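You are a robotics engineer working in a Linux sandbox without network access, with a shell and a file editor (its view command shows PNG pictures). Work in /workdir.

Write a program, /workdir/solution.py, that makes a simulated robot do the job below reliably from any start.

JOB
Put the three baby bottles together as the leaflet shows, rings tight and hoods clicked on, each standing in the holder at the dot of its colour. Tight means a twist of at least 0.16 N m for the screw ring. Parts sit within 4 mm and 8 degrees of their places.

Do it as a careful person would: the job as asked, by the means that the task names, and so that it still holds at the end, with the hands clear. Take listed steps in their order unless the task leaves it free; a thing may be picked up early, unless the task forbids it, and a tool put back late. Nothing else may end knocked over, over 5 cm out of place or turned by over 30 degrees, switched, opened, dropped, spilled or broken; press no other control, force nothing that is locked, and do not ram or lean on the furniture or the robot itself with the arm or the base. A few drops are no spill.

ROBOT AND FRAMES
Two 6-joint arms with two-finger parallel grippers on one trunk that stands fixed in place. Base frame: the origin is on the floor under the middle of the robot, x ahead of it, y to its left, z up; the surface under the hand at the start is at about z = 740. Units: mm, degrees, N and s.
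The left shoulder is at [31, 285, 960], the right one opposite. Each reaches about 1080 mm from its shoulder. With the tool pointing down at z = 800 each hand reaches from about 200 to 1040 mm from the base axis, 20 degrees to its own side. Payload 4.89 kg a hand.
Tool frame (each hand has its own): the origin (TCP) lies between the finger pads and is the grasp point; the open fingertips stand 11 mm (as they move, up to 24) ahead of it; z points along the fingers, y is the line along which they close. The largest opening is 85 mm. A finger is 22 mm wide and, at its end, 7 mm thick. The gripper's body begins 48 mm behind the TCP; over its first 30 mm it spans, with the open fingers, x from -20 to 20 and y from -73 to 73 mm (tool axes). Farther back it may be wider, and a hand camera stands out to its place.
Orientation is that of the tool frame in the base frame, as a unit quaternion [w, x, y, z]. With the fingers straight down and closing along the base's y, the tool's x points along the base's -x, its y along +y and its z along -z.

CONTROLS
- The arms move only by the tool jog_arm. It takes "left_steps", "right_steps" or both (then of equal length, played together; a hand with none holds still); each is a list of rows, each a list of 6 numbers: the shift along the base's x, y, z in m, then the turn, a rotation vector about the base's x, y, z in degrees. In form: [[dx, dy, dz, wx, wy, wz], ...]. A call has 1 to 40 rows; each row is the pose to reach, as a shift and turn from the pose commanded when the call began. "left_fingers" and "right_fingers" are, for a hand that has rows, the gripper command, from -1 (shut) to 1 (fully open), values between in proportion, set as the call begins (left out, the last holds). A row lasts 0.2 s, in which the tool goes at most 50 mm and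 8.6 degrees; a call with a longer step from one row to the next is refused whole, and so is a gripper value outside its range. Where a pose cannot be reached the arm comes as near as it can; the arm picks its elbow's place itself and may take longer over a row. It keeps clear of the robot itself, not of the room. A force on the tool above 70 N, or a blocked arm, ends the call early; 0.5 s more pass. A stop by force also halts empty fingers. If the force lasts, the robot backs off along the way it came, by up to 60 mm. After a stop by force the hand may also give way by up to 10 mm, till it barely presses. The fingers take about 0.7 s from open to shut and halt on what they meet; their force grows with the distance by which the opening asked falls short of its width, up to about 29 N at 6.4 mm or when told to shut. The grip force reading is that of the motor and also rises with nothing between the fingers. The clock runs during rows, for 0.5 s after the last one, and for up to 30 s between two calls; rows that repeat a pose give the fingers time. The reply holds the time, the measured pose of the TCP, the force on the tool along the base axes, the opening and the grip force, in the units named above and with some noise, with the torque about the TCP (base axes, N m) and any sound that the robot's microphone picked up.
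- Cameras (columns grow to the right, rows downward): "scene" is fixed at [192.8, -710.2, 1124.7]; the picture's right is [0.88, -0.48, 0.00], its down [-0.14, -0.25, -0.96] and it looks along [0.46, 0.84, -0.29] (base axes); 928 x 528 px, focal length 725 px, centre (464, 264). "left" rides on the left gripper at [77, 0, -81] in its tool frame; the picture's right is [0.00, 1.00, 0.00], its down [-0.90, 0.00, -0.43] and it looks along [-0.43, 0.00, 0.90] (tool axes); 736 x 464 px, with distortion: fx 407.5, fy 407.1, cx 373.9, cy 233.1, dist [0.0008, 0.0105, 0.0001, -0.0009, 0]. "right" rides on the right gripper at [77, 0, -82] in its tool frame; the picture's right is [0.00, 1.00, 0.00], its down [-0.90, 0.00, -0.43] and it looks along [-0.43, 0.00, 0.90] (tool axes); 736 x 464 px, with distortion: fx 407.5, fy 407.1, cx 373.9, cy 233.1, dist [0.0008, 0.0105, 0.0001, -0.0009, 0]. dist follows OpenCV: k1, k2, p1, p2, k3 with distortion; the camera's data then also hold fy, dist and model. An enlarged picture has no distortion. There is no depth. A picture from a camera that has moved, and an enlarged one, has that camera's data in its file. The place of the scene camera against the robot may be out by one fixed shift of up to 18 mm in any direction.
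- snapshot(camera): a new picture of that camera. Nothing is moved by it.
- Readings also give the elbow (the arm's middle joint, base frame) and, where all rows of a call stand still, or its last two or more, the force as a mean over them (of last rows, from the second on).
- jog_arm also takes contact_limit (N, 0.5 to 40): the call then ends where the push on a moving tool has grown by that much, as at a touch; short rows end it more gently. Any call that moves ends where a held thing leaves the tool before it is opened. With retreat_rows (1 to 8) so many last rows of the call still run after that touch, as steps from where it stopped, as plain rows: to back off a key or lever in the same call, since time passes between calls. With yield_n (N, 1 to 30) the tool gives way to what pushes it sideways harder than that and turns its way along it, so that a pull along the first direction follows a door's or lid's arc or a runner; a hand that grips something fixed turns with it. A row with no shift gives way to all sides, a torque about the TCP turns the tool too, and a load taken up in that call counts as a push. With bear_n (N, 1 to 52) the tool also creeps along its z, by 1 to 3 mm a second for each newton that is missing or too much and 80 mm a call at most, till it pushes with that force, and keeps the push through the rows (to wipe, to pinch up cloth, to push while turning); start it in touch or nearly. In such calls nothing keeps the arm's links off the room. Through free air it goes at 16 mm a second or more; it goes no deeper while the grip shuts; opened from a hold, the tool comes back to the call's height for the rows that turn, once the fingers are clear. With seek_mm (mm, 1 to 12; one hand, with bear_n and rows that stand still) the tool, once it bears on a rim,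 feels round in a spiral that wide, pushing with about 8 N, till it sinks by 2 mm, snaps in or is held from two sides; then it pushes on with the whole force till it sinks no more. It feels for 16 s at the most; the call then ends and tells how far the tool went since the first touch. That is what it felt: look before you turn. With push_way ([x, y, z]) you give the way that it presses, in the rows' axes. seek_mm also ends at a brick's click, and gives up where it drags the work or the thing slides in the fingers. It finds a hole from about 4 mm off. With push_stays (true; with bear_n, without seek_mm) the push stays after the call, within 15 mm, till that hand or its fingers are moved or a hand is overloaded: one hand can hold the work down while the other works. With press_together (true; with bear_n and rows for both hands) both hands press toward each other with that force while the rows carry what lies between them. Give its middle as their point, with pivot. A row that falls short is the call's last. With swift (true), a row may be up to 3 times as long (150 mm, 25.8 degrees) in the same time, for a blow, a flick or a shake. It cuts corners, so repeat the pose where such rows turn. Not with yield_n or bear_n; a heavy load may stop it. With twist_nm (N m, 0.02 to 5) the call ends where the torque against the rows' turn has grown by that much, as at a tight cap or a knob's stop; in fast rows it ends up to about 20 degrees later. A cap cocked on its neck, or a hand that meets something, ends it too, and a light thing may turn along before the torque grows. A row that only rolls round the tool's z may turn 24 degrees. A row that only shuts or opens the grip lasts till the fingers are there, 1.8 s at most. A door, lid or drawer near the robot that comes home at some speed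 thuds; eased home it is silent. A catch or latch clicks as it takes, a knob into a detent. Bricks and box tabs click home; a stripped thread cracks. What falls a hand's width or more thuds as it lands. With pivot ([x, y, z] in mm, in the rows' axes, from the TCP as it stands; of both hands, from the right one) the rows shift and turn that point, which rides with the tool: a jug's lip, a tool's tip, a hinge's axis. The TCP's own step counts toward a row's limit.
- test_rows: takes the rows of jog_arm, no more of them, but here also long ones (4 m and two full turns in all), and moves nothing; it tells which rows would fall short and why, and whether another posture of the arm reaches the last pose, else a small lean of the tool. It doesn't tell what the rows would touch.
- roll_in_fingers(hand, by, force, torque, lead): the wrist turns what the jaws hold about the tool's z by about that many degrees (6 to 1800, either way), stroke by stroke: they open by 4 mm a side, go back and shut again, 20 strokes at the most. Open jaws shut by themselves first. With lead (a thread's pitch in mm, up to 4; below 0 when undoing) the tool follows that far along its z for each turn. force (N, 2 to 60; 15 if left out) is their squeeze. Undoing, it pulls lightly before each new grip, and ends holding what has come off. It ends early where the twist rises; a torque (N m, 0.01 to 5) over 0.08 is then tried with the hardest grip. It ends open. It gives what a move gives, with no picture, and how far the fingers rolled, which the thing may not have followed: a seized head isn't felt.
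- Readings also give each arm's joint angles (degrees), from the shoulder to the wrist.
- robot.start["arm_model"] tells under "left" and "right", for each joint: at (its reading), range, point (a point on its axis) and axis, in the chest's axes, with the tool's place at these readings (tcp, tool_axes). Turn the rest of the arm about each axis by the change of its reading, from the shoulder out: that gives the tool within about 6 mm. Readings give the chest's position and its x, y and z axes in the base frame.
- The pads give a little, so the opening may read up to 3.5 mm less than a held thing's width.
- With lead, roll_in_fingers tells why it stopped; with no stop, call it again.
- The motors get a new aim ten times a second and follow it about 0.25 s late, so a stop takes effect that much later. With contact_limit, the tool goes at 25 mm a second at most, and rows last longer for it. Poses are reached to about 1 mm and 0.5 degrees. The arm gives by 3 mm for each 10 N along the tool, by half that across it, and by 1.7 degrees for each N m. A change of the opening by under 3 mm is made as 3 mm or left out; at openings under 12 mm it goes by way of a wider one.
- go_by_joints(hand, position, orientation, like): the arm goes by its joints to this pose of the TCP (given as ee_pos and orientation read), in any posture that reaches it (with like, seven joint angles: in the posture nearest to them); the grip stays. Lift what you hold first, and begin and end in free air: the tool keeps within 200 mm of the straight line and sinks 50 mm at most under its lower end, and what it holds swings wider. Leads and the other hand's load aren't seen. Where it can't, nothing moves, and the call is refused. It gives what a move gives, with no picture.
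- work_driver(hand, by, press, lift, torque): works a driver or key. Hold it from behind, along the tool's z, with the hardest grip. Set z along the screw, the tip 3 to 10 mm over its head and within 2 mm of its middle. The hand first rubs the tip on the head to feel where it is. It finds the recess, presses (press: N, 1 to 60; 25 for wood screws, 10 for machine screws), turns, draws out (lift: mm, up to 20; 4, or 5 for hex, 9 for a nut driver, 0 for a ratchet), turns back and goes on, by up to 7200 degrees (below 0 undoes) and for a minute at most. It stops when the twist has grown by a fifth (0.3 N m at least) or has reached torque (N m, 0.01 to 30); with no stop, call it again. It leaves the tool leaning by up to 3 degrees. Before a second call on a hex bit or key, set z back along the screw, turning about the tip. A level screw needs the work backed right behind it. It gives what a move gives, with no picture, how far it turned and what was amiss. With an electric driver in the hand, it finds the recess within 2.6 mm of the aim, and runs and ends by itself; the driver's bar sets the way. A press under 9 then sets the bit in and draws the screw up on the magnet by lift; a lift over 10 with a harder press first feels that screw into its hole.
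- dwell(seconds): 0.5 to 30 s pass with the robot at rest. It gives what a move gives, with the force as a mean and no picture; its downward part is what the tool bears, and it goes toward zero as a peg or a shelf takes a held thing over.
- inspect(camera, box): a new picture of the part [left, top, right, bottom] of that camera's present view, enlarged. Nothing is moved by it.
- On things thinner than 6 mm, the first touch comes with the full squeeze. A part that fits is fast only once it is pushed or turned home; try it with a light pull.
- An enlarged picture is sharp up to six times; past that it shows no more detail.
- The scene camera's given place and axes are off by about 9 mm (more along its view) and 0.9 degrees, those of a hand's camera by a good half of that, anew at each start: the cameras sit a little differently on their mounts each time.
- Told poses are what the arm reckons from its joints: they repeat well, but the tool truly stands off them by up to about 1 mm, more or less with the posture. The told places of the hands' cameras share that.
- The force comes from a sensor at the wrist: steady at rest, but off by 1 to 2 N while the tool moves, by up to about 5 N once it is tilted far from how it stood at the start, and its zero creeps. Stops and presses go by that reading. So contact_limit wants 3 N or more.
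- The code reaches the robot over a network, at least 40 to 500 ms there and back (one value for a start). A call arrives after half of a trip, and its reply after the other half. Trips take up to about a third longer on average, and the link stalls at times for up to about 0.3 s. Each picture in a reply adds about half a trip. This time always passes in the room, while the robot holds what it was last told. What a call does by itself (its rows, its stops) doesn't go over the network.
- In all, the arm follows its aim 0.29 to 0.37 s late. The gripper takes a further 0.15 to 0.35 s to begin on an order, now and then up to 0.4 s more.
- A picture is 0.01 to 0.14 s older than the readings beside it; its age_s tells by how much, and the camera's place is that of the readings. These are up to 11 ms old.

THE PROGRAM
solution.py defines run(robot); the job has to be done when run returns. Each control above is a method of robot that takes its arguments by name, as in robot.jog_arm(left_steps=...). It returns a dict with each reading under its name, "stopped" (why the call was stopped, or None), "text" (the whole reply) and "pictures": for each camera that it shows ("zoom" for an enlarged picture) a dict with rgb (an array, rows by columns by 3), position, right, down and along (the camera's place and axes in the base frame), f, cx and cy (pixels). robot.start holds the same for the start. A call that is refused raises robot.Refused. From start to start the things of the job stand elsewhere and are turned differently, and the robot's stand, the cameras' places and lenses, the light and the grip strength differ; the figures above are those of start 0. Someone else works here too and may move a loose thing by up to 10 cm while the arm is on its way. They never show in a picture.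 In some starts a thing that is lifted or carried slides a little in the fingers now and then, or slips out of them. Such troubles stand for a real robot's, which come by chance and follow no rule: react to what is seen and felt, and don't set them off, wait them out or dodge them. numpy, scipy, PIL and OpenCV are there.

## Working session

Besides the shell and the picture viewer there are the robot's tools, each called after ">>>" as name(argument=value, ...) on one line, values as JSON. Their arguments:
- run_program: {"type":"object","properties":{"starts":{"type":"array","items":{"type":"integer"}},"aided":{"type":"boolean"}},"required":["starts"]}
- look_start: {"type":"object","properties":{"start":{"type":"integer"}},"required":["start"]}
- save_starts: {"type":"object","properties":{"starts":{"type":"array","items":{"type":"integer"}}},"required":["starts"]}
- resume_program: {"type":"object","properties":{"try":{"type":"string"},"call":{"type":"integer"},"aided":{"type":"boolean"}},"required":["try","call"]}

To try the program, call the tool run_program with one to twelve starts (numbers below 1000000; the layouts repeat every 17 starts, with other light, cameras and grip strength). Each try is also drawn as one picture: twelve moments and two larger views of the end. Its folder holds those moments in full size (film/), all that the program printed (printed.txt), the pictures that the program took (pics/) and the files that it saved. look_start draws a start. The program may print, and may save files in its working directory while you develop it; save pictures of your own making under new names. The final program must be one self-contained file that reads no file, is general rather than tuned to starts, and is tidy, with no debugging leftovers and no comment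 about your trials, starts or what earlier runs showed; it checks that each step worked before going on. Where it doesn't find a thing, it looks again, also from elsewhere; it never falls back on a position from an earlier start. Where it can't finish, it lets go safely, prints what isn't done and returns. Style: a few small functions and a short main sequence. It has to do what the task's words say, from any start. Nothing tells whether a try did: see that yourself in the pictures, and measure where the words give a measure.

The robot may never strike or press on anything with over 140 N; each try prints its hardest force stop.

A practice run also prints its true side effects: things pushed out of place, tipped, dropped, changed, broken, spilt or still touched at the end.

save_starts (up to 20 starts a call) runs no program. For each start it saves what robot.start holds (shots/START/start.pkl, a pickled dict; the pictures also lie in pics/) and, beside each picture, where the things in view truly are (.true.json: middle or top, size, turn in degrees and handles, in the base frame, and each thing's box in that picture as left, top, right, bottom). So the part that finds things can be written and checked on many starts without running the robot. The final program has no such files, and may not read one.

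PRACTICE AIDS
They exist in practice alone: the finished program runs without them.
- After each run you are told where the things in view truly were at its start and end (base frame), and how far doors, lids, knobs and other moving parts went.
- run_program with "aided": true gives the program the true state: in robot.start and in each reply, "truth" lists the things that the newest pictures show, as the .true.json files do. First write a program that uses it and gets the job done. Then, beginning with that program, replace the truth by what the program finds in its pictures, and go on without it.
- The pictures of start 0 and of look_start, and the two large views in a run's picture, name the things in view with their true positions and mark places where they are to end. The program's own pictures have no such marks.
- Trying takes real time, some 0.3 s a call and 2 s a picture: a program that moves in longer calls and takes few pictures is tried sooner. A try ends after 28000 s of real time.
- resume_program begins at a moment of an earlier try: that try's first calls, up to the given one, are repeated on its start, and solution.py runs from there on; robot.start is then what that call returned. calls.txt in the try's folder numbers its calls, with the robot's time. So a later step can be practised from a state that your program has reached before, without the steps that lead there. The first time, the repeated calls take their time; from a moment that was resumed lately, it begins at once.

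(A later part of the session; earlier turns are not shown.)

```bash
cd /workdir && ls && cat dev/build.sh && cat dev/resume.py && wc -l dev/p*.py && ls runs | tail -15
```

```text
dev
pics
runs
shots
solution.py
start0
tmp
#!/bin/bash
cd /workdir; cat dev/p[0-9]_*.py > solution.py
[ "$1" = dbg ] && cat dev/dbg.py >> solution.py
python3 -c "import solution" && wc -l solution.py; rm -rf __pycache__

# ================= DEV ONLY: begin in the middle of a try
_Cell_init = Cell.__init__
def _ci(self, robot):
    start = dict(robot.start); start["pictures"] = {}
    for h in HANDS:
        r = robot.snapshot(camera=h); pics = r["pictures"]; start.update({k: v for k, v in r.items() if k != "pictures"}); start["pictures"][h] = pics[h]
    class R:
        def __getattr__(s, n): return getattr(robot, n)
    rb = R(); rb.start = start
    _Cell_init(self, rb)
    for c in COLOURS:
        self.room.built[c] = list(SEATS)[:BUILT[c]]
        self.room.finished |= {(k, c) for k in self.room.built[c]}
Cell.__init__ = _ci
  160 dev/p0_head.py
  208 dev/p1_vision.py
  223 dev/p2_find.py
  152 dev/p3_room.py
  288 dev/p4_plan.py
  192 dev/p5_robot.py
  511 dev/p6_job.py
 1734 total
032_start239
032_start240
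032_start242
032_start244
032_start245
033_start246
033_start247
033_start249
033_start254
033_start255
033_start258
033_start260
033_start263
033_start266
033_start269
```

```bash
cd /workdir && cat dev/p6_job.py
```

```text
# ---------------------------------------------------------------- looking round

# Places to look from: so far ahead and to the left of the holder, and pitched so far.
OVERVIEW = [(-170, -400, 0), (-100, -400, 20), (-100, -130, 20), (-170, -130, 0),
            (-170, 90, 0), (-100, 90, 20), (-100, 360, 20), (-170, 360, 0)]
FURTHER = [(-270, 520, 0), (0, 520, 10), (0, 220, 0), (-270, 200, -10),
           (-270, -200, -10), (0, -220, 0), (0, -520, 10), (-270, -520, 0)]
# Looks at the holder's dots: azimuth, slant, distance and pitch.
FAR_LOOKS = [(-90, 16, 300, 16), (-45, 28, 390, 28), (0, 8, 300, 8), (0, 38, 320, 33), (45, 12, 400, 14),
             (90, 30, 310, 28)]
NEAR_LOOKS = [(-40, 14, 190, 14), (0, 12, 160, 12), (0, 20, 220, 20), (40, 14, 190, 14)]


def overview_pose(x, y, pitch):
    return Pose(np.array([x, y, 1085.0]), turn(heading(90), -pitch) @ DOWN)


def search_holder(cell):
    """Look from one place after another until the holder's dots are seen."""
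    for x, y in itertools.product((570, 660, 480), (30, -110, 200, 340, -250)):
        with suppress(NoWay):
            holder = find_holder(cell.view_from("left" if y > 100 else "right", overview_pose(x, y, 0)))
            if holder:
                return holder
    raise Trouble("the holder was not found")


def calibrate(cell, hand, looks, within):
    """Find how a hand's camera truly sits, and its white, from views of the holder's dots."""
    arm, holder, whites = cell.use(hand), cell.room.holder, []
    for azimuth, *view_from in looks:
        pose = look_pose(holder.dot, holder.back + 180 + azimuth, *view_from)
        if arm.clearance([pose]) > 15:
            arm.travel(pose)
            view = arm.view()
            for dot in dots_near(holder, view, within):
                arm.sightings.append((view, dot.colour, view.project(dot.place)))
                whites.append(dot.white)
    if len(arm.sightings) < 7:
        raise Trouble(f"the {hand} camera saw too little of the holder's dots")
    arm.mount, cell.room.holder = solve_mount(arm.sightings, holder)
    arm.white = arm.white + np.median(whites or [0], axis=0)


def sight_holder(room, view):
    """Bring the holder's place up to date from a picture that shows at least one of its dots."""
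    dots = dots_near(room.holder, view, 10)
    if not dots:
        raise Trouble("the holder is not where it was")
    room.holder = room.holder.through(dots)


def look_poses(room, hand, part):
    """Two easy poses that see the part unhidden and from well apart."""
    options = []
    for azimuth, slant in itertools.product(range(0, 360, 20), (38, 22, 54)):
        pose = look_pose(part.middle, azimuth, slant, 225 + 1.3 * part.size)
        arm, sight = posture(hand, pose), unit(pose.position + pose.rotation @ CAMERA - part.middle)
        if arm and not barred(room, hand, pose) and clearance(room, hand, [pose], 85) > 15:
            free = room.distance(part.middle + np.outer(np.arange(30, 200, 12), sight), without=(part,)).min()
            options.append((pose, sight, 2.5 * min(free - part.radius, 0) - arm[2] - max(0, slant - 38)))
    pairs = [(min(angle_between(a[1], b[1]), 62) + a[2] + b[2], a[0], b[0])
             for a, b in itertools.combinations(options, 2)]
    return max(pairs, key=lambda pair: pair[0], default=(-np.inf,))


def examine(cell, part):
    """The exact pose of a part from two close looks."""
    room = cell.room
    looks = {hand: look_poses(room, hand, part) for hand in HANDS}
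    hand = max(HANDS, key=lambda hand: looks[hand][0] + 12 * (hand == nearer_first(part)[0]))
    if len(looks[hand]) < 3:
        raise Trouble(f"the {part} cannot be looked at")
    views = []
    for pose in looks[hand][1:]:
        views.append(cell.view_from(hand, pose, part))
        for other in room.loose + room.fitted(without=room.under(part)):
            if (other.middle - part.middle) @ views[-1].axes[2] < -15:
                views[-1].block(other.surface())
    seen = study(part, views)
    if seen.score < 0.4 or snugness(seen, views) < 0.25:
        raise Trouble(f"the {part} is not where it was")
    seen = best_height(seen, views)
    level = min((TABLE_Z, MAT_Z), key=lambda z: abs(z - seen.foot[2]))
    if seen.tilt < 6 and abs(seen.foot[2] - level) < 4.5 and not room.under(seen):
        seen = replace(seen, foot=np.r_[seen.middle[:2], level], axis=UP)
    room.loose = [seen if other is part else other for other in room.loose]
    return seen


def shift_of(part, view, within, motions=SHIFTS[:2], snug=0.25):
    """By how much one close picture shows a part to be off its expected place; None if it is not so near."""
    tries = [part, fit(part, [view], motions, (6, 4))]
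    seen = snuggest([fit(start, [view], motions, (2.5, 1.5, 1, 1), sharp=True) for start in tries], [view], 1)[0]
    shift = seen.foot - part.foot
    return shift if seen.score > 0.3 and snugness(seen, [view]) > snug and np.linalg.norm(shift) < within else None


def look_at_seat(cell, seat):
    """Whether close looks show this part on its seat. One that lies askew there counts as loose."""
    try:
        seen = examine(cell, replace(seat, shows=(seat.shows[0], np.inf)))
    except Trouble:
        return False
    offset = seen.middle - seat.middle
    if np.linalg.norm(offset / [5, 5, 3.5 + PROUD.get(seat.kind, 0)]) < 1 and seen.tilt < 7:
        return True
    if offset[2] > -8:
        cell.room.loose.append(replace(seen, shows=WHOLE))
    return False


def overview(cell, places):
    """Pictures from high over these places, taken by empty hands."""
    middle, views = cell.room.holder.cup_of(cell.room.holder.order[1]), []
    for ahead, left, pitch in places:
        pose = overview_pose(middle[0] + ahead, middle[1] + left, pitch)
        hands = [hand for hand in (HANDS if left > 0 else HANDS[::-1])
                 if not cell.arms[hand].held and clearance(cell.room, hand, [pose], 85) > 20]
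        if hands:
            with suppress(NoWay):
                views.append(cell.view_from(hands[0], pose))
    return views


def find_loose(cell, views):
    """Add the loose parts that these pictures show. One seen but faintly counts only after a close look."""
    room = cell.room
    for view, part in itertools.product(views, room.fitted()):
        view.block(part.surface())
    room.loose = find_parts(views, room.lacking(), room.loose)
    for part in [part for part in room.loose if part.score < 0.58]:
        try:
            examine(cell, part)
        except Trouble:
            room.loose.remove(part)


def check_bottle(cell, colour, top_seen):
    """Bring the list of what is built into one bottle up to date: a part may have fallen onto it, or off it."""
    room, kinds = cell.room, cell.room.built[colour]
    for seat in [room.seat(kind, colour) for kind in list(SEATS)[len(kinds):][:1]]:
        room.loose = [part for part in room.loose if part.kind != seat.kind or colour not in room.under(part)]
        for part in [replace(seat, colour=own) for kind, own in sorted(set(room.lacking())) if kind == seat.kind]:
            if look_at_seat(cell, part):
                if part.colour == seat.colour:
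                    kinds.append(seat.kind)
                else:
                    room.loose.append(part)
                return
    while kinds and not (top_seen or room.fast(colour) or room.lying_on(colour)
                         or look_at_seat(cell, room.seat(kinds[-1], colour))):
        room.finished.discard((kinds.pop(), colour))


def survey(cell):
    """Find the holder, what sits in it and all loose parts; for any not seen, look on the bottles and further off."""
    room, views = cell.room, overview(cell, OVERVIEW)
    room.holder = find_holder_again(room.holder, views[2:] + views[:2]) or search_holder(cell)
    if room.leaflet is None:
        room.map_out(views)
    seen = {colour: kinds and fit(room.seat(kinds[-1], colour), views, SHIFTS, (5, 4, 3)).score > 0.4
            for colour, kinds in room.built.items()}
    room.loose = []
    find_loose(cell, views)
    for colour in COLOURS:
        check_bottle(cell, colour, seen[colour])
    if room.lacking():
        find_loose(cell, views + overview(cell, FURTHER))


# ---------------------------------------------------------------- taking and leaving parts

# A touch further over its place than this is an obstacle, not a part that has slid a little in the fingers.
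LEEWAY = {"bottle": 21, "vent": 9, "teat": 13, "ring": 7, "hood": 14}


def take(cell, part, grasp):
    """Pick a part up, after a last look that it is still there."""
    arm = cell.use(grasp.hand)
    arm.travel(grasp.pose.backed(STAND_OFF))
    shift = shift_of(part, arm.view(part), within=4)
    if shift is None:
        raise Trouble(f"the {part} is not seen where it was")
    arm.fingers(grasp.opening)
    cell.room.failed_grasps.append(grasp.pose)
    arm.reach(grasp.pose.shifted(shift), near=min(part.height + 6, 60))
    arm.grasp(part, grasp.grip.width)
    held = arm.pose.take(part.moved(shift))
    arm.held, arm.grip = held.moved(held.at(grasp.grip.height) * [0, -1, 0]), grasp.grip
    cell.room.loose.remove(part)
    arm.withdraw()
    cell.room.failed_grasps.clear()
    return arm


def pose_to_leave(arm, target):
    """The pose, close to the present one in its turn, at which the held part comes to lie as the target does."""
    held, pose = arm.aim.carry(arm.held), arm.aim
    if angle_between(held.axis, target.axis) > 1.5:
        rotation = turn(unit(np.cross(held.axis, target.axis)), angle_between(held.axis, target.axis))
        pose = pose.turned(rotation, held.foot)
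    return pose.shifted(target.foot - held.foot)


def put_down(arm, grasp, target):
    """Set the held part down at a free spot."""
    hover = grasp.pose.shifted(60 * UP)
    arm.travel(hover)
    short = arm.approach(pose_to_leave(arm, target), -UP, near=50, beyond=5, touch=3.5)
    if short is not None and short > max(12, LEEWAY[target.kind]):
        arm.slide(hover, step=20)
        arm.way_out = None
        raise Trouble(f"something is in the way of the {target}")
    arm.room.loose.append(settled(target))
    arm.let_go(grasp.opening)
    return arm.room.loose[-1]


def put_away(cell, arm):
    """Set the held part down at the first spot that proves free, after a look whether the holder has been moved."""
    room, part = cell.room, arm.pose.carry(arm.held)
    room.holder = find_holder_again(room.holder, overview(cell, OVERVIEW[2:6])) or room.holder
    cell.use(arm.hand)
    for spot in room.free_spots(part, part.size)[:8]:
        target = resting(part, spot, UP if part.tilt < 15 else part.axis)
        grasp = arm.held and best_grasp(room, arm.hand, target, arm.grip)
        if grasp:
            with suppress(Trouble):
                put_down(arm, grasp, target)


def push_free(cell, part):
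    """Push a part that the fingers cannot get round away from what hems it in."""
    plan = plan_push(cell.room, part)
    if plan:
        hand, start, way = plan
        arm = cell.use(hand, 0)
        arm.travel(start.backed(STAND_OFF))
        arm.reach(start, near=50)
        arm.approach(start.shifted(PUSH * way), way, near=PUSH, touch=5)
        arm.withdraw()


def make_ready(cell, part, suits):
    """Look at a part and move it until it stands upright at a place that suits."""
    for _ in range(5):
        part = examine(cell, part)
        if part.tilt == 0 and suits(part):
            return part
        plan = plan_move(cell.room, part, suits)
        if plan is None:
            cell.room.failed_grasps.clear()
            push_free(cell, part)
            raise Trouble(f"there was no way to take the {part} and stand it up")
        part = put_down(take(cell, part, plan[0]), *plan[1:])
    raise Trouble(f"the {part} would not stand")


# ---------------------------------------------------------------- the steps of the leaflet

TWIST = 0.22
# How far over its seat the grip on a soft part is eased, and to which opening.
EASING = {"teat": (5.5, 27), "hood": (3, 48.5)}


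def sight_seat(arm, kind, colour):
    """Where the held part is to go, from a picture of the holder and of what already sits there."""
    room, view = arm.room, arm.view()
    sight_holder(room, view)
    shift = shift_of(room.seat(room.built[colour][-1], colour), view, within=3) if room.built[colour] else None
    return room.seat(kind, colour).moved(0 if shift is None else shift)


def lower_soft(arm, seat):
    """Squeezed, a soft part is oval. Let it spring back in the fingers just over its seat, then follow it down."""
    goal, (over, opening) = pose_to_leave(arm, seat), EASING[seat.kind]
    short = arm.approach(goal.shifted(over * UP), -UP, near=48 - over, touch=4.5)
    if short is not None:
        if short + over > LEEWAY[seat.kind]:
            raise Trouble(f"the {seat} would not go onto its seat")
        arm.slide(arm.aim.shifted(2 * UP))
    sight_holder(arm.room, arm.view())
    arm.fingers(opening)
    arm.approach(goal, -UP, near=(arm.aim.position - goal.position)[2], beyond=1, touch=4)


def lower_rigid(arm, seat):
    """Lower the held part until it rests on its seat. Where it catches on a rim, work toward where it sinks deeper."""
    goal, near, least, azimuth = pose_to_leave(arm, seat), 48, np.inf, 0
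    for step in 2 * [0] + 4 * [1.6, 1.6, 0.7] + 6 * [2.3, 3]:
        trial = goal.shifted(step * heading(azimuth))
        short = arm.approach(trial, -UP, near, beyond=12, touch=4.5)
        if short is None:
            raise Trouble(f"the {seat} found nothing to rest on")
        if short < LEEWAY[seat.kind]:
            sight_holder(arm.room, arm.view())
            return
        if short < least - 0.3:
            goal, least = trial, short
        else:
            azimuth += 137
        near = short + 8
        arm.slide(arm.aim.shifted(8 * UP))
    raise Trouble(f"the {seat} would not go onto its seat")


def leave_on_seat(cell, arm, kind, colour, opening):
    """Set the held part on its seat, let go, and see that it stays there."""
    seat, held, cell.sounds = sight_seat(arm, kind, colour), arm.held, ""
    (lower_soft if kind in EASING else lower_rigid)(arm, seat)
    arm.let_go(opening)
    if shift_of(seat, arm.view(seat), within=3, snug=0.42) is None:
        arm.fingers(0)
        if arm.gap > 10:
            arm.held = held
            raise Trouble(f"the {seat} clings to the fingers")
        if not look_at_seat(cell, cell.room.seat(kind, colour)):
            raise Trouble(f"the {seat} does not sit right")


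def choose_part(room, seat):
    """Of the loose parts that fit, one that stands well and near."""
    fitting = [part for part in room.loose if (part.kind, part.colour) == (seat.kind, seat.colour)]
    if not fitting:
        raise Trouble(f"no {seat} is to be seen")
    return min(fitting, key=lambda part: np.linalg.norm((part.foot - seat.foot)[:2]) + 10 * part.tilt)


def fit_part(cell, kind, colour):
    """Fetch a part of this kind and set it on the bottle of this colour, or the bottle into its cup."""
    room = cell.room
    for part in room.lying_on(colour):
        make_ready(cell, part, lambda part: not room.under(part))
    part = make_ready(cell, choose_part(room, room.seat(kind, colour)), lambda part: plan_fitting(room, part, colour))
    pick, leave = plan_fitting(room, part, colour)
    arm = take(cell, part, pick)
    arm.travel(leave.pose.backed(hover_height(kind)))
    leave_on_seat(cell, arm, kind, colour, leave.opening)
    room.built[colour].append(kind)


def make_room_to_screw(cell, colour):
    """The best plan for screwing this ring, after moving loose parts out of the steadying hand's way."""
    room = cell.room
    for _ in range(6):
        plans = []
        for hold, stroke in plan_screwing(room, colour):
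            balls = arm_shape(hold.hand, [hold.pose.backed(back) for back in range(0, 141, 20)], hold.opening)
            if balls is not None:
                blocking = [p for p in room.loose if (p.distance(balls[:, :3]) - balls[:, 3]).min() < 8]
                plans.append((hold.merit - 30 * len(blocking), hold, stroke, balls, blocking))
        if not plans:
            break
        _, hold, stroke, balls, blocking = max(plans, key=lambda plan: plan[0])
        if not blocking:
            return hold, stroke
        make_ready(cell, blocking[0], lambda p: (p.distance(balls[:, :3]) - balls[:, 3]).min() > 25)
    raise Trouble(f"no room to steady the {colour} bottle")


def steady_bottle(cell, colour, hold):
    """Take hold of a bottle in its cup from the side."""
    arm, bottle = cell.use(hold.hand, hold.opening), cell.room.seat("bottle", colour)
    arm.travel(hold.pose.backed(STAND_OFF))
    across_and_up = np.array([hold.pose.rotation[:, 1], UP]) @ SHIFTS
    shift = shift_of(bottle, arm.view(bottle), within=6, motions=across_and_up)
    if shift is None:
        raise Trouble(f"the {bottle} is not seen in its cup")
    arm.reach(hold.pose.shifted(shift * [1, 1, 0]), near=45)
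    arm.grasp(bottle, hold.grip.width)
    return arm


def stroke_ring(arm, ring, start, step):
    """Grip the ring and turn it clockwise by one stroke; tells the degrees turned and the twist at a stop."""
    arm.slide(start)
    arm.grasp(ring, TOP_GRIPS["ring"].width)
    before, slack, aim = arm.pose, arm.reading("moment")[2], arm.aim
    stopped = arm.jog([aim.turned(turn(UP, -a), aim.position) for a in np.arange(step, STROKE + 1, step)],
                      bear_n=4, twist_nm=TWIST)
    turned = wrap(bearing(before.rotation[:, 0]) - bearing(arm.pose.rotation[:, 0]))
    twist = abs(arm.reading("moment")[2] - slack) if stopped else 0
    arm.fingers(STROKE_OPENING)
    arm.aim = arm.pose
    return turned, twist


def screw_ring(cell, colour):
    """Screw a ring down, while the other hand keeps the bottle from turning, until it twice holds the twist."""
    hold, stroke = make_room_to_screw(cell, colour)
    steady, ring = steady_bottle(cell, colour, hold), cell.room.seat("ring", colour)
    arm, tight = steady.other, 0
    arm.fingers(85)
    arm.travel(stroke.pose.backed(STAND_OFF))
    shift = shift_of(ring, arm.view(ring), within=6)
    if shift is None:
        raise Trouble(f"the {ring} is not seen on its bottle")
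    start = stroke.pose.shifted(shift)
    arm.fingers(stroke.opening)
    arm.reach(start, near=30)
    for _ in range(16):
        turned, twist = stroke_ring(arm, ring, start, 4.5 if tight else 7.5)
        tight = tight + 1 if twist > 0.85 * TWIST and (not tight or turned < 20) else 0
        if tight == 2:
            break
    arm.withdraw()
    arm.travel(REST[arm.hand])
    steady.let_go(hold.opening)
    if tight < 2:
        raise Trouble(f"the {ring} did not come tight")


def press_hood(cell, colour):
    """Press a hood down with shut fingers until it is heard to click."""
    hood = cell.room.seat("hood", colour)
    grasps = filter(None, (seat_grasp(cell.room, hand, "hood", colour) for hand in HANDS))
    grasp = max(grasps, key=lambda g: g.merit + 20 * cell.arms[g.hand].at_work, default=None)
    if grasp is None:
        raise Trouble(f"no way to the {hood}")
    arm = cell.use(grasp.hand, 0)
    top = Pose(hood.at(hood.height + fingertip(0)), grasp.pose.rotation)
    arm.travel(top.backed(25))
    for force in (28, 38, 48):
        arm.approach(top, -UP, near=10, beyond=4, touch=4)
        arm.jog([arm.aim] * 8, bear_n=force)
        arm.withdraw()
        if "snap" in cell.sounds or "click" in cell.sounds:
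            return
    raise Trouble(f"the {hood} did not click")


# ---------------------------------------------------------------- the job

PATIENCE = 9


def clear_hands(cell):
    """Set down what is held, let go, and take both hands out of the way."""
    for arm in sorted(cell.arms.values(), key=lambda arm: -arm.aim.position[2]):
        if arm.held and arm.reading("finger_gap") > 10:
            put_away(cell, arm)
        arm.held = None
        if arm.way_out:
            arm.let_go(min(85, arm.reading("finger_gap") + 14))
        if arm.at_work:
            arm.travel(REST[arm.hand])


def get_ready(cell):
    """Find the holder, set both cameras right by it, and find all the parts."""
    cell.room.holder = search_holder(cell)
    for hand in HANDS[::-1]:
        cell.arms[hand].sightings = []
        calibrate(cell, hand, FAR_LOOKS, within=30)
    survey(cell)
    for hand in HANDS:
        calibrate(cell, hand, NEAR_LOOKS, within=7)


def do_step(cell, kind, colour):
    """One step of the leaflet on one bottle."""
    if kind not in cell.room.built[colour]:
        fit_part(cell, kind, colour)
    if kind == "ring":
        screw_ring(cell, colour)
    if kind == "hood":
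        press_hood(cell, colour)
    cell.room.finished.add((kind, colour))


def open_steps(room):
    return [(kind, colour) for kind in SEATS for colour in COLOURS if (kind, colour) not in room.finished]


def assemble(cell):
    """Work through the leaflet. After any trouble, look round anew; a bottle that keeps giving trouble is left."""
    troubles, in_order = Counter(), True
    while steps := [step for step in open_steps(cell.room) if troubles[step[1]] < PATIENCE]:
        try:
            if in_order:
                do_step(cell, *steps[0])
            else:
                clear_hands(cell)
                survey(cell)
            in_order = True
        except Trouble as trouble:
            print(f"The {steps[0][1]} bottle, at its {steps[0][0]}: {trouble}; looking again.")
            troubles[steps[0][1]] += 1
            in_order = False


def attempt(action, cell, times):
    for _ in range(times):
        try:
            action(cell)
            return True
        except Trouble as trouble:
            print(f"Trouble: {trouble}.")
    return False


def run(robot):
    cell = Cell(robot)
    if attempt(get_ready, cell, 3):
        assemble(cell)
    attempt(clear_hands, cell, 2)
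    undone = [f"{kind} ({colour})" for kind, colour in open_steps(cell.room)]
    print("Not done: " + ", ".join(undone) if undone else "All three bottles are put together.")
```

```bash
cd /workdir && bash dev/build.sh dbg; echo 'BUILT={"teal":5,"yellow":5,"pink":4}' >> solution.py; cat dev/resume.py >> solution.py; python3 -c "import solution"; rm -rf __pycache__; sed -n 1075,1086p runs/033_start269/calls.txt | cut -c1-200; ls runs/033_start269; cat dev/dbg.py | head -80
```

```text
1834 solution.py
1075 1939.7 s jog_arm
1076 1941.3 s jog_arm
1077 1944.2 s jog_arm
1078 1945.3 s jog_arm
1079 1946.9 s dwell
1080 1950.9 s jog_arm
1081 1952.0 s jog_arm
1082 1953.9 s jog_arm
1083 1955.6 s jog_arm
1084 1956.8 s jog_arm
1085 1956.9 s snapshot
1086 1958.5 s jog_arm
calls.txt
film
film.png
fit_0111_001_study.jpg
fit_0111_002_study.jpg
fit_0114_003_refind.jpg
fit_0131_004_refind.jpg
fit_0139_005_study.jpg
fit_0139_006_study.jpg
fit_0142_007_refind.jpg
fit_0160_008_refind.jpg
fit_0169_009_study.jpg
fit_0169_010_study.jpg
fit_0172_011_refind.jpg
fit_0189_012_refind.jpg
fit_0198_013_study.jpg
fit_0198_014_study.jpg
fit_0201_015_refind.jpg
fit_0211_016_refind.jpg
fit_0218_017_refind.jpg
fit_0226_018_study.jpg
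fit_0226_019_study.jpg
fit_0229_020_refind.jpg
fit_0274_021_study.jpg
fit_0274_022_study.jpg
fit_0277_023_refind.jpg
fit_0287_024_refind.jpg
fit_0294_025_refind.jpg
fit_0302_026_study.jpg
fit_0302_027_study.jpg
fit_0306_028_refind.jpg
fit_0329_029_study.jpg
fit_0329_030_study.jpg
fit_0332_031_refind.jpg
fit_0375_032_study.jpg
fit_0375_033_study.jpg
fit_0378_034_refind.jpg
fit_0422_035_study.jpg
fit_0422_036_study.jpg
fit_0425_037_refind.jpg
fit_0435_038_refind.jpg
fit_0442_039_refind.jpg
fit_0450_040_study.jpg
fit_0450_041_study.jpg
fit_0453_042_refind.jpg
fit_0501_043_study.jpg
fit_0501_044_study.jpg
fit_0504_045_refind.jpg
fit_0551_046_study.jpg
fit_0551_047_study.jpg
fit_0555_048_refind.jpg
fit_0566_049_refind.jpg
fit_0576_050_refind.jpg
fit_0584_051_study.jpg
fit_0584_052_study.jpg
fit_0590_053_refind.jpg
fit_0612_054_study.jpg
fit_0612_055_study.jpg
fit_0615_056_refind.jpg
fit_0625_057_refind.jpg
fit_0635_058_refind.jpg
fit_0642_059_study.jpg
fit_0642_060_study.jpg
fit_0645_061_refind.jpg
fit_0690_062_study.jpg
fit_0690_063_study.jpg
fit_0693_064_refind.jpg
fit_0716_065_study.jpg
fit_0716_066_study.jpg
fit_0719_067_refind.jpg
fit_0729_068_refind.jpg
fit_0739_069_refind.jpg
fit_0747_070_study.jpg
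fit_0747_071_study.jpg
fit_0750_072_refind.jpg
fit_0760_073_refind.jpg
fit_0767_074_refind.jpg
fit_0773_075_refind.jpg
fit_0780_076_refind.jpg
fit_0827_077_study.jpg
fit_0827_078_study.jpg
fit_0830_079_refind.jpg
fit_0840_080_refind.jpg
fit_0847_081_refind.jpg
fit_0850_082_refind.jpg
fit_0857_083_refind.jpg
fit_0906_084_study.jpg
fit_0906_085_study.jpg
fit_0909_086_refind.jpg
fit_0920_087_refind.jpg
fit_0927_088_refind.jpg
fit_0930_089_refind.jpg
fit_0937_090_refind.jpg
fit_0985_091_study.jpg
fit_0985_092_study.jpg
fit_0988_093_refind.jpg
fit_0998_094_refind.jpg
fit_1008_095_refind.jpg
fit_1026_096_study.jpg
fit_1026_097_study.jpg
fit_1029_098_refind.jpg
fit_1039_099_refind.jpg
fit_1050_100_refind.jpg
fit_1066_101_study.jpg
fit_1066_102_study.jpg
fit_1069_103_refind.jpg
fit_1116_104_study.jpg
fit_1116_105_study.jpg
fit_1151_106_study.jpg
fit_1151_107_study.jpg
fit_1186_108_study.jpg
fit_1186_109_study.jpg
fit_1221_110_study.jpg
fit_1221_111_study.jpg
fit_1256_112_study.jpg
fit_1256_113_study.jpg
log.txt
pics
printed.txt
solution.py


# ================= DEV ONLY
import time as _t, functools as _f, traceback as _tb
np.set_printoptions(precision=1, suppress=True, linewidth=200)
_S = {"n": 0, "truth": [], "clock": 0, "depth": 0, "pic": 0}
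_KIND = {'baby bottle': 'bottle', 'vent insert': 'vent', 'bottle teat': 'teat', 'screw ring': 'ring', 'bottle hood': 'hood', 'bottle holder': 'holder'}
def _log(*a):
    with open("log.txt", "a") as f: _print("%4d %6.1f %s" % (_S["n"], _S["clock"], " " * _S["depth"]), *a, file=f)
_print = print
def print(*a):
    _log(*a); _print(*[str(x)[:110] if "Traceback" not in str(x) else x for x in a])
def _true(part):
    c = [t for t in _S["truth"] if _KIND.get(t["name"]) == part.kind]
    if not c: return ""
    t = min(c, key=lambda t: np.linalg.norm(np.array(t["centre"]) - part.middle))
    return " [err %s true tilt %s]" % (part.middle - t["centre"], t["tilt"])
def _d(x):
    if isinstance(x, Part): return "<%s %s t%.0f s%.2f%s>" % (x, x.foot, x.tilt, x.score, _true(x))
    if isinstance(x, Grasp): return "<%s h%g lean%g op%g m%.0f tilt%.0f>" % (x.hand, x.grip.height, x.grip.lean, x.opening, x.merit, angle_between(x.pose.rotation[:, 2], -UP))
    if isinstance(x, Arm): return x.hand
    if isinstance(x, Pose): return "P%s" % x.position
    if isinstance(x, Holder): return "H%s %.2f" % (x.cup_of(x.order[1]), x.back)
    if isinstance(x, (Cell, Room, View)) or callable(x): return ""
    if isinstance(x, list) and x and isinstance(x[0], tuple) and not hasattr(x[0], "_fields"): return ""
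    if isinstance(x, (tuple, list)): return "(" + " ".join(map(_d, x))[:700] + ")"
    if isinstance(x, float): return "%.2f" % x
    return str(x)
def _wrap(name, head=True, after=None):
    f = globals()[name]
    @_f.wraps(f)
    def g(*a, **k):
        if head: _log(name, *map(_d, a))
        _S["depth"] += 1; t0 = _t.process_time()
        try: r = f(*a, **k)
        except Trouble as e:
            _log("!!", name, e); raise
        finally: _S["depth"] -= 1
        if head == 0 and after: pass
        elif r is not None or not head: _log("=", name, _d(r), "cpu %.1f" % (_t.process_time() - t0) if _t.process_time() - t0 > 2 else "")
        if after: after(r, *a, **k)
        return r
    globals()[name] = g
_call = Cell.call
def _c(self, control, **k):
    r = _call(self, control, **k); _S["n"] += 1; _S["clock"] = r.get("clock", _S["clock"])
    if r.get("truth"):
        _S["truth"] = r["truth"]["things"] if isinstance(r["truth"], dict) else r["truth"]
    extra = [l[:150] for l in r["text"].splitlines() if l.startswith("heard") or "fell short" in l or "slid" in l]
    if r["stopped"] or extra:
        h = "left" if "left_steps" in k else "right"
        _log("  *", (r["stopped"] or "")[:110], extra, np.array(r.get(h + "_ee_pos", 0)), "F", np.array(r.get(h + "_ft_force", 0)))
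    return r
Cell.call = _c
def _crop(view, parts, size=260):
    part = parts[0]; u, v = view.project(part.middle); r = part.size * 1.6 * view.focal[0] / ((part.middle - view.position) @ view.axes[2]); s = size / 2 / r
    rgb = np.ascontiguousarray(view.told['rgb'][:, :, ::-1])
    if 'dist' in view.told: rgb = cv2.undistort(rgb, np.vstack([np.c_[np.diag(view.focal), view.centre], [0, 0, 1]]), np.array(view.told['dist'], float))
    im = cv2.warpAffine(rgb, np.array([[s, 0, -(u - r) * s + .5 * s - .5], [0, s, -(v - r) * s + .5 * s - .5]]), (size, size), flags=cv2.INTER_CUBIC)
    for p, col in zip(parts, ((0, 0, 255), (0, 255, 0))):
        if p is not None:
            for a, b in view.project(contour(p, view.position)[0]):
                cv2.circle(im, (int(((a - u + r + .5) * s - .5) * 16), int(((b - v + r + .5) * s - .5) * 16)), 12, col, -1, cv2.LINE_AA, 4)
    return im
def _save(tag, view, parts):
    _S["pic"] += 1; im = _crop(view, parts); t = "%d %s" % (_S["n"], tag)
    cv2.putText(im, t, (3, 13), 0, .45, (0, 0, 0), 3); cv2.putText(im, t, (3, 13), 0, .45, (255, 255, 255), 1)
    cv2.imwrite("fit_%04d_%03d_%s.jpg" % (_S["n"], _S["pic"], tag.split()[0]), im)
def _refind(r, part, view, within, motions=SHIFTS[:2], snug=0):
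    tries = [part, fit(part, [view], motions, (6, 4))]
    seen = snuggest([fit(start, [view], motions, (2.5, 1.5, 1, 1), sharp=True) for start in tries], [view], 1)[0]
    _log("  seen", _d(seen), "snug %.2f" % snugness(seen, [view]), "shift", seen.foot - part.foot, "REJECT" if r is None else "")
    _save("refind %.2f/%.2f%s" % (seen.score, snugness(seen, [view]), " NO" if r is None else ""), view, [part, seen])
def _study(r, part, views):
    _log("  study", _d(r), "snug %.2f" % snugness(r, views))
    for v in views: _save("study %.2f/%.2f" % (r.score, snugness(r, views)), v, [part, r])
def _survey(r, cell):
    _log(_d(cell.room.holder), [t["centre"] for t in _S["truth"] if "holder" in t["name"]], "leaflet", cell.room.leaflet[0])
    for p in cell.room.loose: _log("   ", _d(p))
    _log("built", cell.room.built)
```

```bash
cd /workdir && cat dev/p4_plan.py
```

```text
# ---------------------------------------------------------------- the arms' reach and shape

SHOULDERS = {"left": np.array([60.0, 420.0, 960.0]), "right": np.array([60.0, -420.0, 960.0])}
UPPER_ARM, FOREARM, WRIST_ASIDE, WRIST_LINK, WRIST_TO_TCP = 425, 392, 134, 100, 242
CAMERA, CAMERA_PITCH = np.array([77.0, 0.0, -81.0]), 25.5


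class Pose(namedtuple("Pose", "position rotation")):
    def shifted(self, shift):
        return Pose(self.position + shift, self.rotation)

    def backed(self, distance):
        return self.shifted(-distance * self.rotation[:, 2])

    def turned(self, rotation, about):
        return Pose(about + rotation @ (self.position - about), rotation @ self.rotation)

    def carry(self, part):
        """From the tool's frame to the base frame."""
        return part.moved(self.position, self.rotation)

    def angle_to(self, other):
        return np.degrees(Rotation.from_matrix(self.rotation @ other.rotation.T).magnitude())

    def take(self, part):
        """From the base frame to the tool's frame."""
        return part.moved(-self.position, self.rotation.T, self.position)


def posture(hand, pose):
    """Balls (middles, radii) round the wrist and forearm and how strained the arm is; None if out of reach."""
    shoulder, inward, along = SHOULDERS[hand], -np.sign(SHOULDERS[hand][1]), pose.rotation[:, 2]
    wrist = pose.position - WRIST_TO_TCP * along
    span = np.linalg.norm((wrist - shoulder)[:2])
    if span < 230:
        return None
    out = heading(bearing(wrist - shoulder) - inward * np.degrees(np.arcsin(WRIST_ASIDE / span)))
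    aside = np.cross(UP, out)
    pitch, roll = np.arctan2(along @ out, -along[2]), np.degrees(np.arcsin(along @ aside))
    link = np.cos(pitch) * out + np.sin(pitch) * UP
    twist = angle_between(-pose.rotation[:, 0], link)
    knuckle = wrist - WRIST_LINK * link
    end = knuckle - inward * WRIST_ASIDE * aside
    reach = np.linalg.norm(end - shoulder)
    if not 200 < reach < 800 or not -55 < inward * roll < 68 or twist > 166 or not -55 < np.degrees(pitch) < 85:
        return None
    bend = np.arccos((reach ** 2 + UPPER_ARM ** 2 - FOREARM ** 2) / (2 * reach * UPPER_ARM))
    elbow = shoulder + UPPER_ARM * turn(aside, -np.degrees(bend)) @ unit(end - shoulder)
    caps = end - 40 * inward * aside, knuckle - 48 * link, wrist - 48 * along
    middles = np.vstack([np.linspace(elbow, end, 7), (end + knuckle) / 2, knuckle, wrist - 50 * link, wrist,
                         wrist + 55 * along, *caps])
    strain = angle_between(along, -UP) / 6 + twist / 25 + max(0, reach - 740) / 8 + max(0, abs(roll) - 50) / 3
    return middles, np.array([55, 50, 50, 50, 50, 50, 56, 50, 56, 45, 56, 48, 44, 44, 44]), strain


@lru_cache(None)
def gripper_shape(gap):
    """Points on the fingers and cameras and balls round the body, in the tool's axes."""
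    points = []
    for finger in finger_sections(gap):
        for near, far, count in zip(finger, finger[1:], (9, 2, 2, 3)):
            for cut in np.linspace(near, far, count, endpoint=False):
                points += [cut, (cut + np.roll(cut, 1, axis=0)) / 2]
    for xs, ys, zs in (((45, 70, 98), (-24, 0, 24), (-112, -95, -77)), ((-56, -35), (-24, 0, 24), (-122, -100, -79))):
        points.append(list(itertools.product(xs, ys, zs)))
    points = np.vstack(points + [[(0, 0, -48), (20, 0, -48), (-20, 0, -48)]])
    return np.vstack([points, np.outer([-105, -130, -155], UP)]), np.r_[np.zeros(len(points)), 42, 44, 44]


def arm_shape(hand, poses, gap, held=None):
    """Balls round the arm, the hand and what it holds, at all of the poses; None if one is out of reach."""
    points, radii = gripper_shape(round(gap))
    if held:
        points = np.vstack([points, held.surface()[::2]])
        radii = np.r_[radii, np.zeros(len(points) - len(radii))]
    balls = []
    for pose in poses:
        arm = posture(hand, pose)
        if arm is None:
            return None
        balls += [np.c_[pose.position + points @ pose.rotation.T, radii], np.c_[arm[0], arm[1]]]
    return np.vstack(balls)


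def apart(balls, others):
    """The least distance between two sets of balls."""
    near = ((balls[:, :3] > others[:, :3].min(0) - 150) & (balls[:, :3] < others[:, :3].max(0) + 150)).all(1)
    return (cdist(balls[near, :3], others[:, :3]) - balls[near, 3:] - others[:, 3]).min(initial=50)


def clearance(room, hand, poses, gap, held=None, without=(), others=None):
    """How far the arm stays from the room's things, and from other balls, at all of the poses."""
    balls = arm_shape(hand, poses, gap, held)
    if balls is None:
        return -np.inf
    gap = (room.distance(balls[:, :3], without) - balls[:, 3]).min()
    return gap if others is None or gap < 0 else min(gap, apart(balls, others))


def barred(room, hand, pose):
    """Whether this arm has failed to get to a pose much like this one, or a grasp at this very one has just failed."""
    return any(np.linalg.norm(pose.position - other.position) < within and pose.angle_to(other) < 10
               for others, within in ((room.not_reached[hand], 110), (room.failed_grasps, 6)) for other in others)


def between(hand, start, goal, step=40.0, turn_step=7.0):
    """Poses on a straight line, turning the way round that keeps the wrist off its stop."""
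    ends = []
    for position, rotation in (start, goal):
        lean, out = swing(-rotation[:, 2]), bearing(position - SHOULDERS[hand])
        out += np.sign(SHOULDERS[hand][1]) * 12
        twist = out + wrap(bearing(lean.T @ -rotation[:, 0]) - out)
        ends.append(np.r_[position, Rotation.from_matrix(lean).as_rotvec(degrees=True), twist])
    if angle_between(start.rotation[:, 0], goal.rotation[:, 0]) < 15:
        ends[1][6] = ends[0][6] + wrap(ends[1][6] - ends[0][6])
    change = ends[1] - ends[0]
    count = max(np.linalg.norm(change[:3]) / step, (np.linalg.norm(change[3:6]) + abs(change[6])) / turn_step)
    return [Pose(x[:3], turn(x[3:6], 1) @ turn(UP, x[6]) @ DOWN) for x in np.linspace(*ends, int(count) + 2)[1:]]


def look_pose(target, azimuth, slant, distance, pitch=CAMERA_PITCH):
    """The camera stands in this azimuth from the target and sees it at this pitch from the tool's axis."""
    rotation = turn(UP, azimuth + 180) @ turn(heading(90), pitch - slant) @ DOWN
    eye = target + distance * turn(heading(azimuth + 90), slant) @ UP
    return Pose(eye - rotation @ CAMERA, rotation)


# ---------------------------------------------------------------- grasps

# A grip meets the part's axis at a height, that deep behind the fingertips, leaning from the axis.
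Grip = namedtuple("Grip", "height depth lean width")
Grasp = namedtuple("Grasp", "hand grip pose opening merit")
TOP_GRIPS = {"bottle": Grip(74, 12, 0, 48), "vent": Grip(15, 8, 0, 34), "teat": Grip(8, 3, 0, 25),
             "ring": Grip(6, 3.8, 0, 50), "hood": Grip(11, 6, 0, 50)}
SIDE_GRIPS = {"bottle": [(72, 12, 48), (38, 12, 52), (108, 5, 32)], "vent": [(15, 4, 34)], "teat": [(9.5, 3, 25)],
              "ring": [(8, 3, 50)], "hood": [(14, 6, 50)]}
FOOT_GRIPS = {"vent": [(3, 2, 27)], "ring": [(4, 3, 50)]}
STEADY_GRIP, STEADY_OPENING = Grip(58, 11, -65, 52), 68
STROKE, STROKE_OPENING = 90, 62
STAND_OFF, PUSH = 95, 60


def grips(kind):
    families = ((SIDE_GRIPS, (20, 35, 50, 65, 90, 100, 115, 135)), (FOOT_GRIPS, (114, 124, 135)))
    return [TOP_GRIPS[kind]] + [Grip(height, depth, side * lean, width) for family, leans in families
                                for height, depth, width in family.get(kind, ()) for lean in leans for side in (1, -1)]


def grasp_pose(part, grip, roll):
    rotation = swing(part.axis) @ turn(UP, bearing(part.axis) + roll) @ turn(heading(90), grip.lean) @ DOWN
    return Pose(part.at(grip.height) + (grip.depth - fingertip(grip.width)) * rotation[:, 2], rotation)


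def way_to(pose):
    return [pose.backed(back) for back in (0, 7, 15, 35, 60, STAND_OFF)]


def best_grasp(room, hand, part, grip, without=(), rolls=range(0, 360, 15)):
    """The easiest and roomiest way round the part's axis for this hand to take it, or leave it, with this grip."""
    poses = [pose for pose in (grasp_pose(part, grip, roll) for roll in rolls) if pose.rotation[2, 2] < -0.35]
    arms = [(posture(hand, pose), pose) for pose in poses if not barred(room, hand, pose)]
    best = None
    for strain, pose in sorted(((arm[2], pose) for arm, pose in arms if arm), key=lambda x: x[0]):
        if best and best.merit > 12 - strain:
            break
        if clearance(room, hand, [pose], grip.width, without=(part, *without)) < 3:
            continue
        way_in = way_to(pose)
        for spare in (18, 9):
            opening = grip.width + spare
            room_left = clearance(room, hand, way_in, opening, without=(part, *without))
            merit = min(room_left, 12) - strain - (18 - spare) / 2
            shape = arm_shape(hand, way_in[:3], opening) if room_left > 3 else None
            if shape is not None and (part.distance(shape[:, :3]) - shape[:, 3]).min() > 1.4:
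                best = Grasp(hand, grip, pose, opening, merit) if not best or merit > best.merit else best
                break
    return best


def all_grasps(room, part, without, step):
    """For each hand and grip the best grasp, tried in steps of so many degrees round the part; the best first."""
    grasps = [best_grasp(room, hand, part, grip, without, range(0, 360, step))
              for hand in HANDS for grip in grips(part.kind)]
    return sorted(filter(None, grasps), key=lambda grasp: -grasp.merit)


def seat_grasp(room, hand, kind, colour):
    """How this hand would hold a part on its seat, with the camera over the dots."""
    for offset in (0, 20, -20, 40, -40):
        grasp = best_grasp(room, hand, room.seat(kind, colour), TOP_GRIPS[kind], (colour,), [room.holder.back + offset])
        if grasp and posture(hand, grasp.pose.backed(hover_height(kind))):
            return grasp
    return None


def hover_height(kind):
    return 150 if kind == "bottle" else STAND_OFF


def nearer_first(part):
    return sorted(HANDS, key=lambda hand: np.linalg.norm(part.foot - SHOULDERS[hand]))


def plan_fitting(room, part, colour):
    """The grasps with which one hand, the nearer if it can, takes a standing part and leaves it on its seat."""
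    for hand in nearer_first(part):
        plan = best_grasp(room, hand, part, TOP_GRIPS[part.kind]), seat_grasp(room, hand, part.kind, colour)
        if all(plan):
            return plan
    return None


def resting(part, spot, axis):
    """The part with this axis, its middle over the spot and its lowest point on it."""
    moved = Part(part.kind, part.colour, spot - axis * part.height / 2, axis)
    return moved.moved(UP * (spot[2] - moved.surface()[:, 2].min()))


def settled(part):
    """How a part that touches the table comes to rest once it is let go."""
    upright = Part(part.kind, part.colour, np.r_[part.foot[:2], part.surface()[:, 2].min()])
    return upright if part.tilt < part.tipping else part


def ways_to_leave(room, part, takes, spot, tilt, without):
    """Grasps that take a part and leave it at a spot with this tilt, with the part as left; the best first."""
    takes = [take for take in takes if abs(abs(take.grip.lean) - tilt) < 69][:4 if tilt else 8]
    targets = [resting(part, spot, turn(heading(a), tilt) @ UP) for a in range(0, 360, 45 if tilt else 360)]
    plans = [(take, best_grasp(room, take.hand, target, take.grip, without), target)
             for target in targets for take in takes]
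    return sorted((plan for plan in plans if plan[1]), key=lambda plan: -plan[0].merit - plan[1].merit)


def plan_move(room, part, suits, origin=None):
    """How to stand a part up at a free spot that suits, or else to lay it so that this can be done next."""
    without = (part, origin, *room.under(part))
    takes = all_grasps(room, part, without, 15) or all_grasps(room, part, without, 4)
    spots = [spot for spot in room.free_spots(origin or part, part.radius)[:14] if suits(resting(part, spot, UP))]
    for share, count in ((0, 14), (0.45, 3), (0.85, 0 if part.kind == "bottle" else 3)):
        for spot in spots[:count]:
            for plan in ways_to_leave(room, part, takes, spot, share * part.tipping, without):
                return plan
    for spot in [] if origin else room.free_spots(part, part.size)[:4]:
        for plan in ways_to_leave(room, part, takes, spot, LYING[part.kind], without)[:4]:
            if part.tilt > 130 or plan_move(room, plan[2], suits, origin=part):
                return plan
    return None


def plan_push(room, part):
    """A hand, the pose of its shut fingers behind a part, and the way along which they push it to the most room."""
    surface, ways = part.surface(), np.array([heading(azimuth) for azimuth in range(0, 360, 20)])
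    rotations = [turn(UP, roll) @ turn(heading(90), lean) @ DOWN
                 for lean in (0, 20, -20, 35, -35) for roll in range(0, 360, 30)]
    gains = room.side_room(part.middle + PUSH * ways, part) - room.side_room(part.middle[None], part)
    for way in ways[np.argsort(-gains)][:(gains > -10).sum()]:
        track = [share * PUSH * way for share in (0.25, 0.5, 0.75, 1)]
        if room.distance(np.vstack([surface + shift + 8 * UP for shift in track[:3]]), without=(part,)).min() < 0:
            continue
        behind = part.middle + (((surface - part.middle) @ way).min() - 14) * way
        tip = np.r_[behind[:2], surface[:, 2].min() + 13]
        for rotation, hand in itertools.product(rotations, nearer_first(part)):
            start = Pose(tip - fingertip(0) * rotation[:, 2], rotation)
            stroke = [start.shifted(shift) for shift in track]
            if (clearance(room, hand, [start], 0) > 3 and clearance(room, hand, way_to(start), 0) > 3
                    and clearance(room, hand, stroke + way_to(stroke[-1]), 0, without=(part,)) > 3):
                return hand, start, way
    return None


def plan_screwing(room, colour):
    """All ways, loose parts aside, for one hand to hold a bottle from the side and the other to stroke its ring."""
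    bottle, ring = room.seat("bottle", colour), room.seat("ring", colour).moved(-PROUD["ring"] * UP)
    offsets = (0, 8, -8, 11, -11, 20, -20)
    for (steady, turner), side, offset in itertools.product((HANDS, HANDS[::-1]), (0, 180), offsets):
        roll = room.holder.back + side + offset
        hold = grasp_pose(bottle, STEADY_GRIP, roll)
        room_left = clearance(room, steady, way_to(hold), STEADY_OPENING, without=room.loose)
        for flip in (0, 180) if room_left > 3 and not barred(room, steady, hold) else ():
            start = grasp_pose(ring, TOP_GRIPS["ring"], roll + flip + STROKE / 2)
            sweep = [start.turned(turn(UP, -a), ring.foot) for a in np.linspace(0, STROKE, 7)]
            balls = arm_shape(turner, sweep + [start.backed(STAND_OFF)], STROKE_OPENING)
            if balls is not None and apart(balls, arm_shape(steady, [hold], STEADY_GRIP.width)) > 4:
                merit = min(room_left, 8) - posture(steady, hold)[2] - posture(turner, sweep[3])[2]
                yield (Grasp(steady, STEADY_GRIP, hold, STEADY_OPENING, merit),
                       Grasp(turner, TOP_GRIPS["ring"], start, STROKE_OPENING, merit))
```

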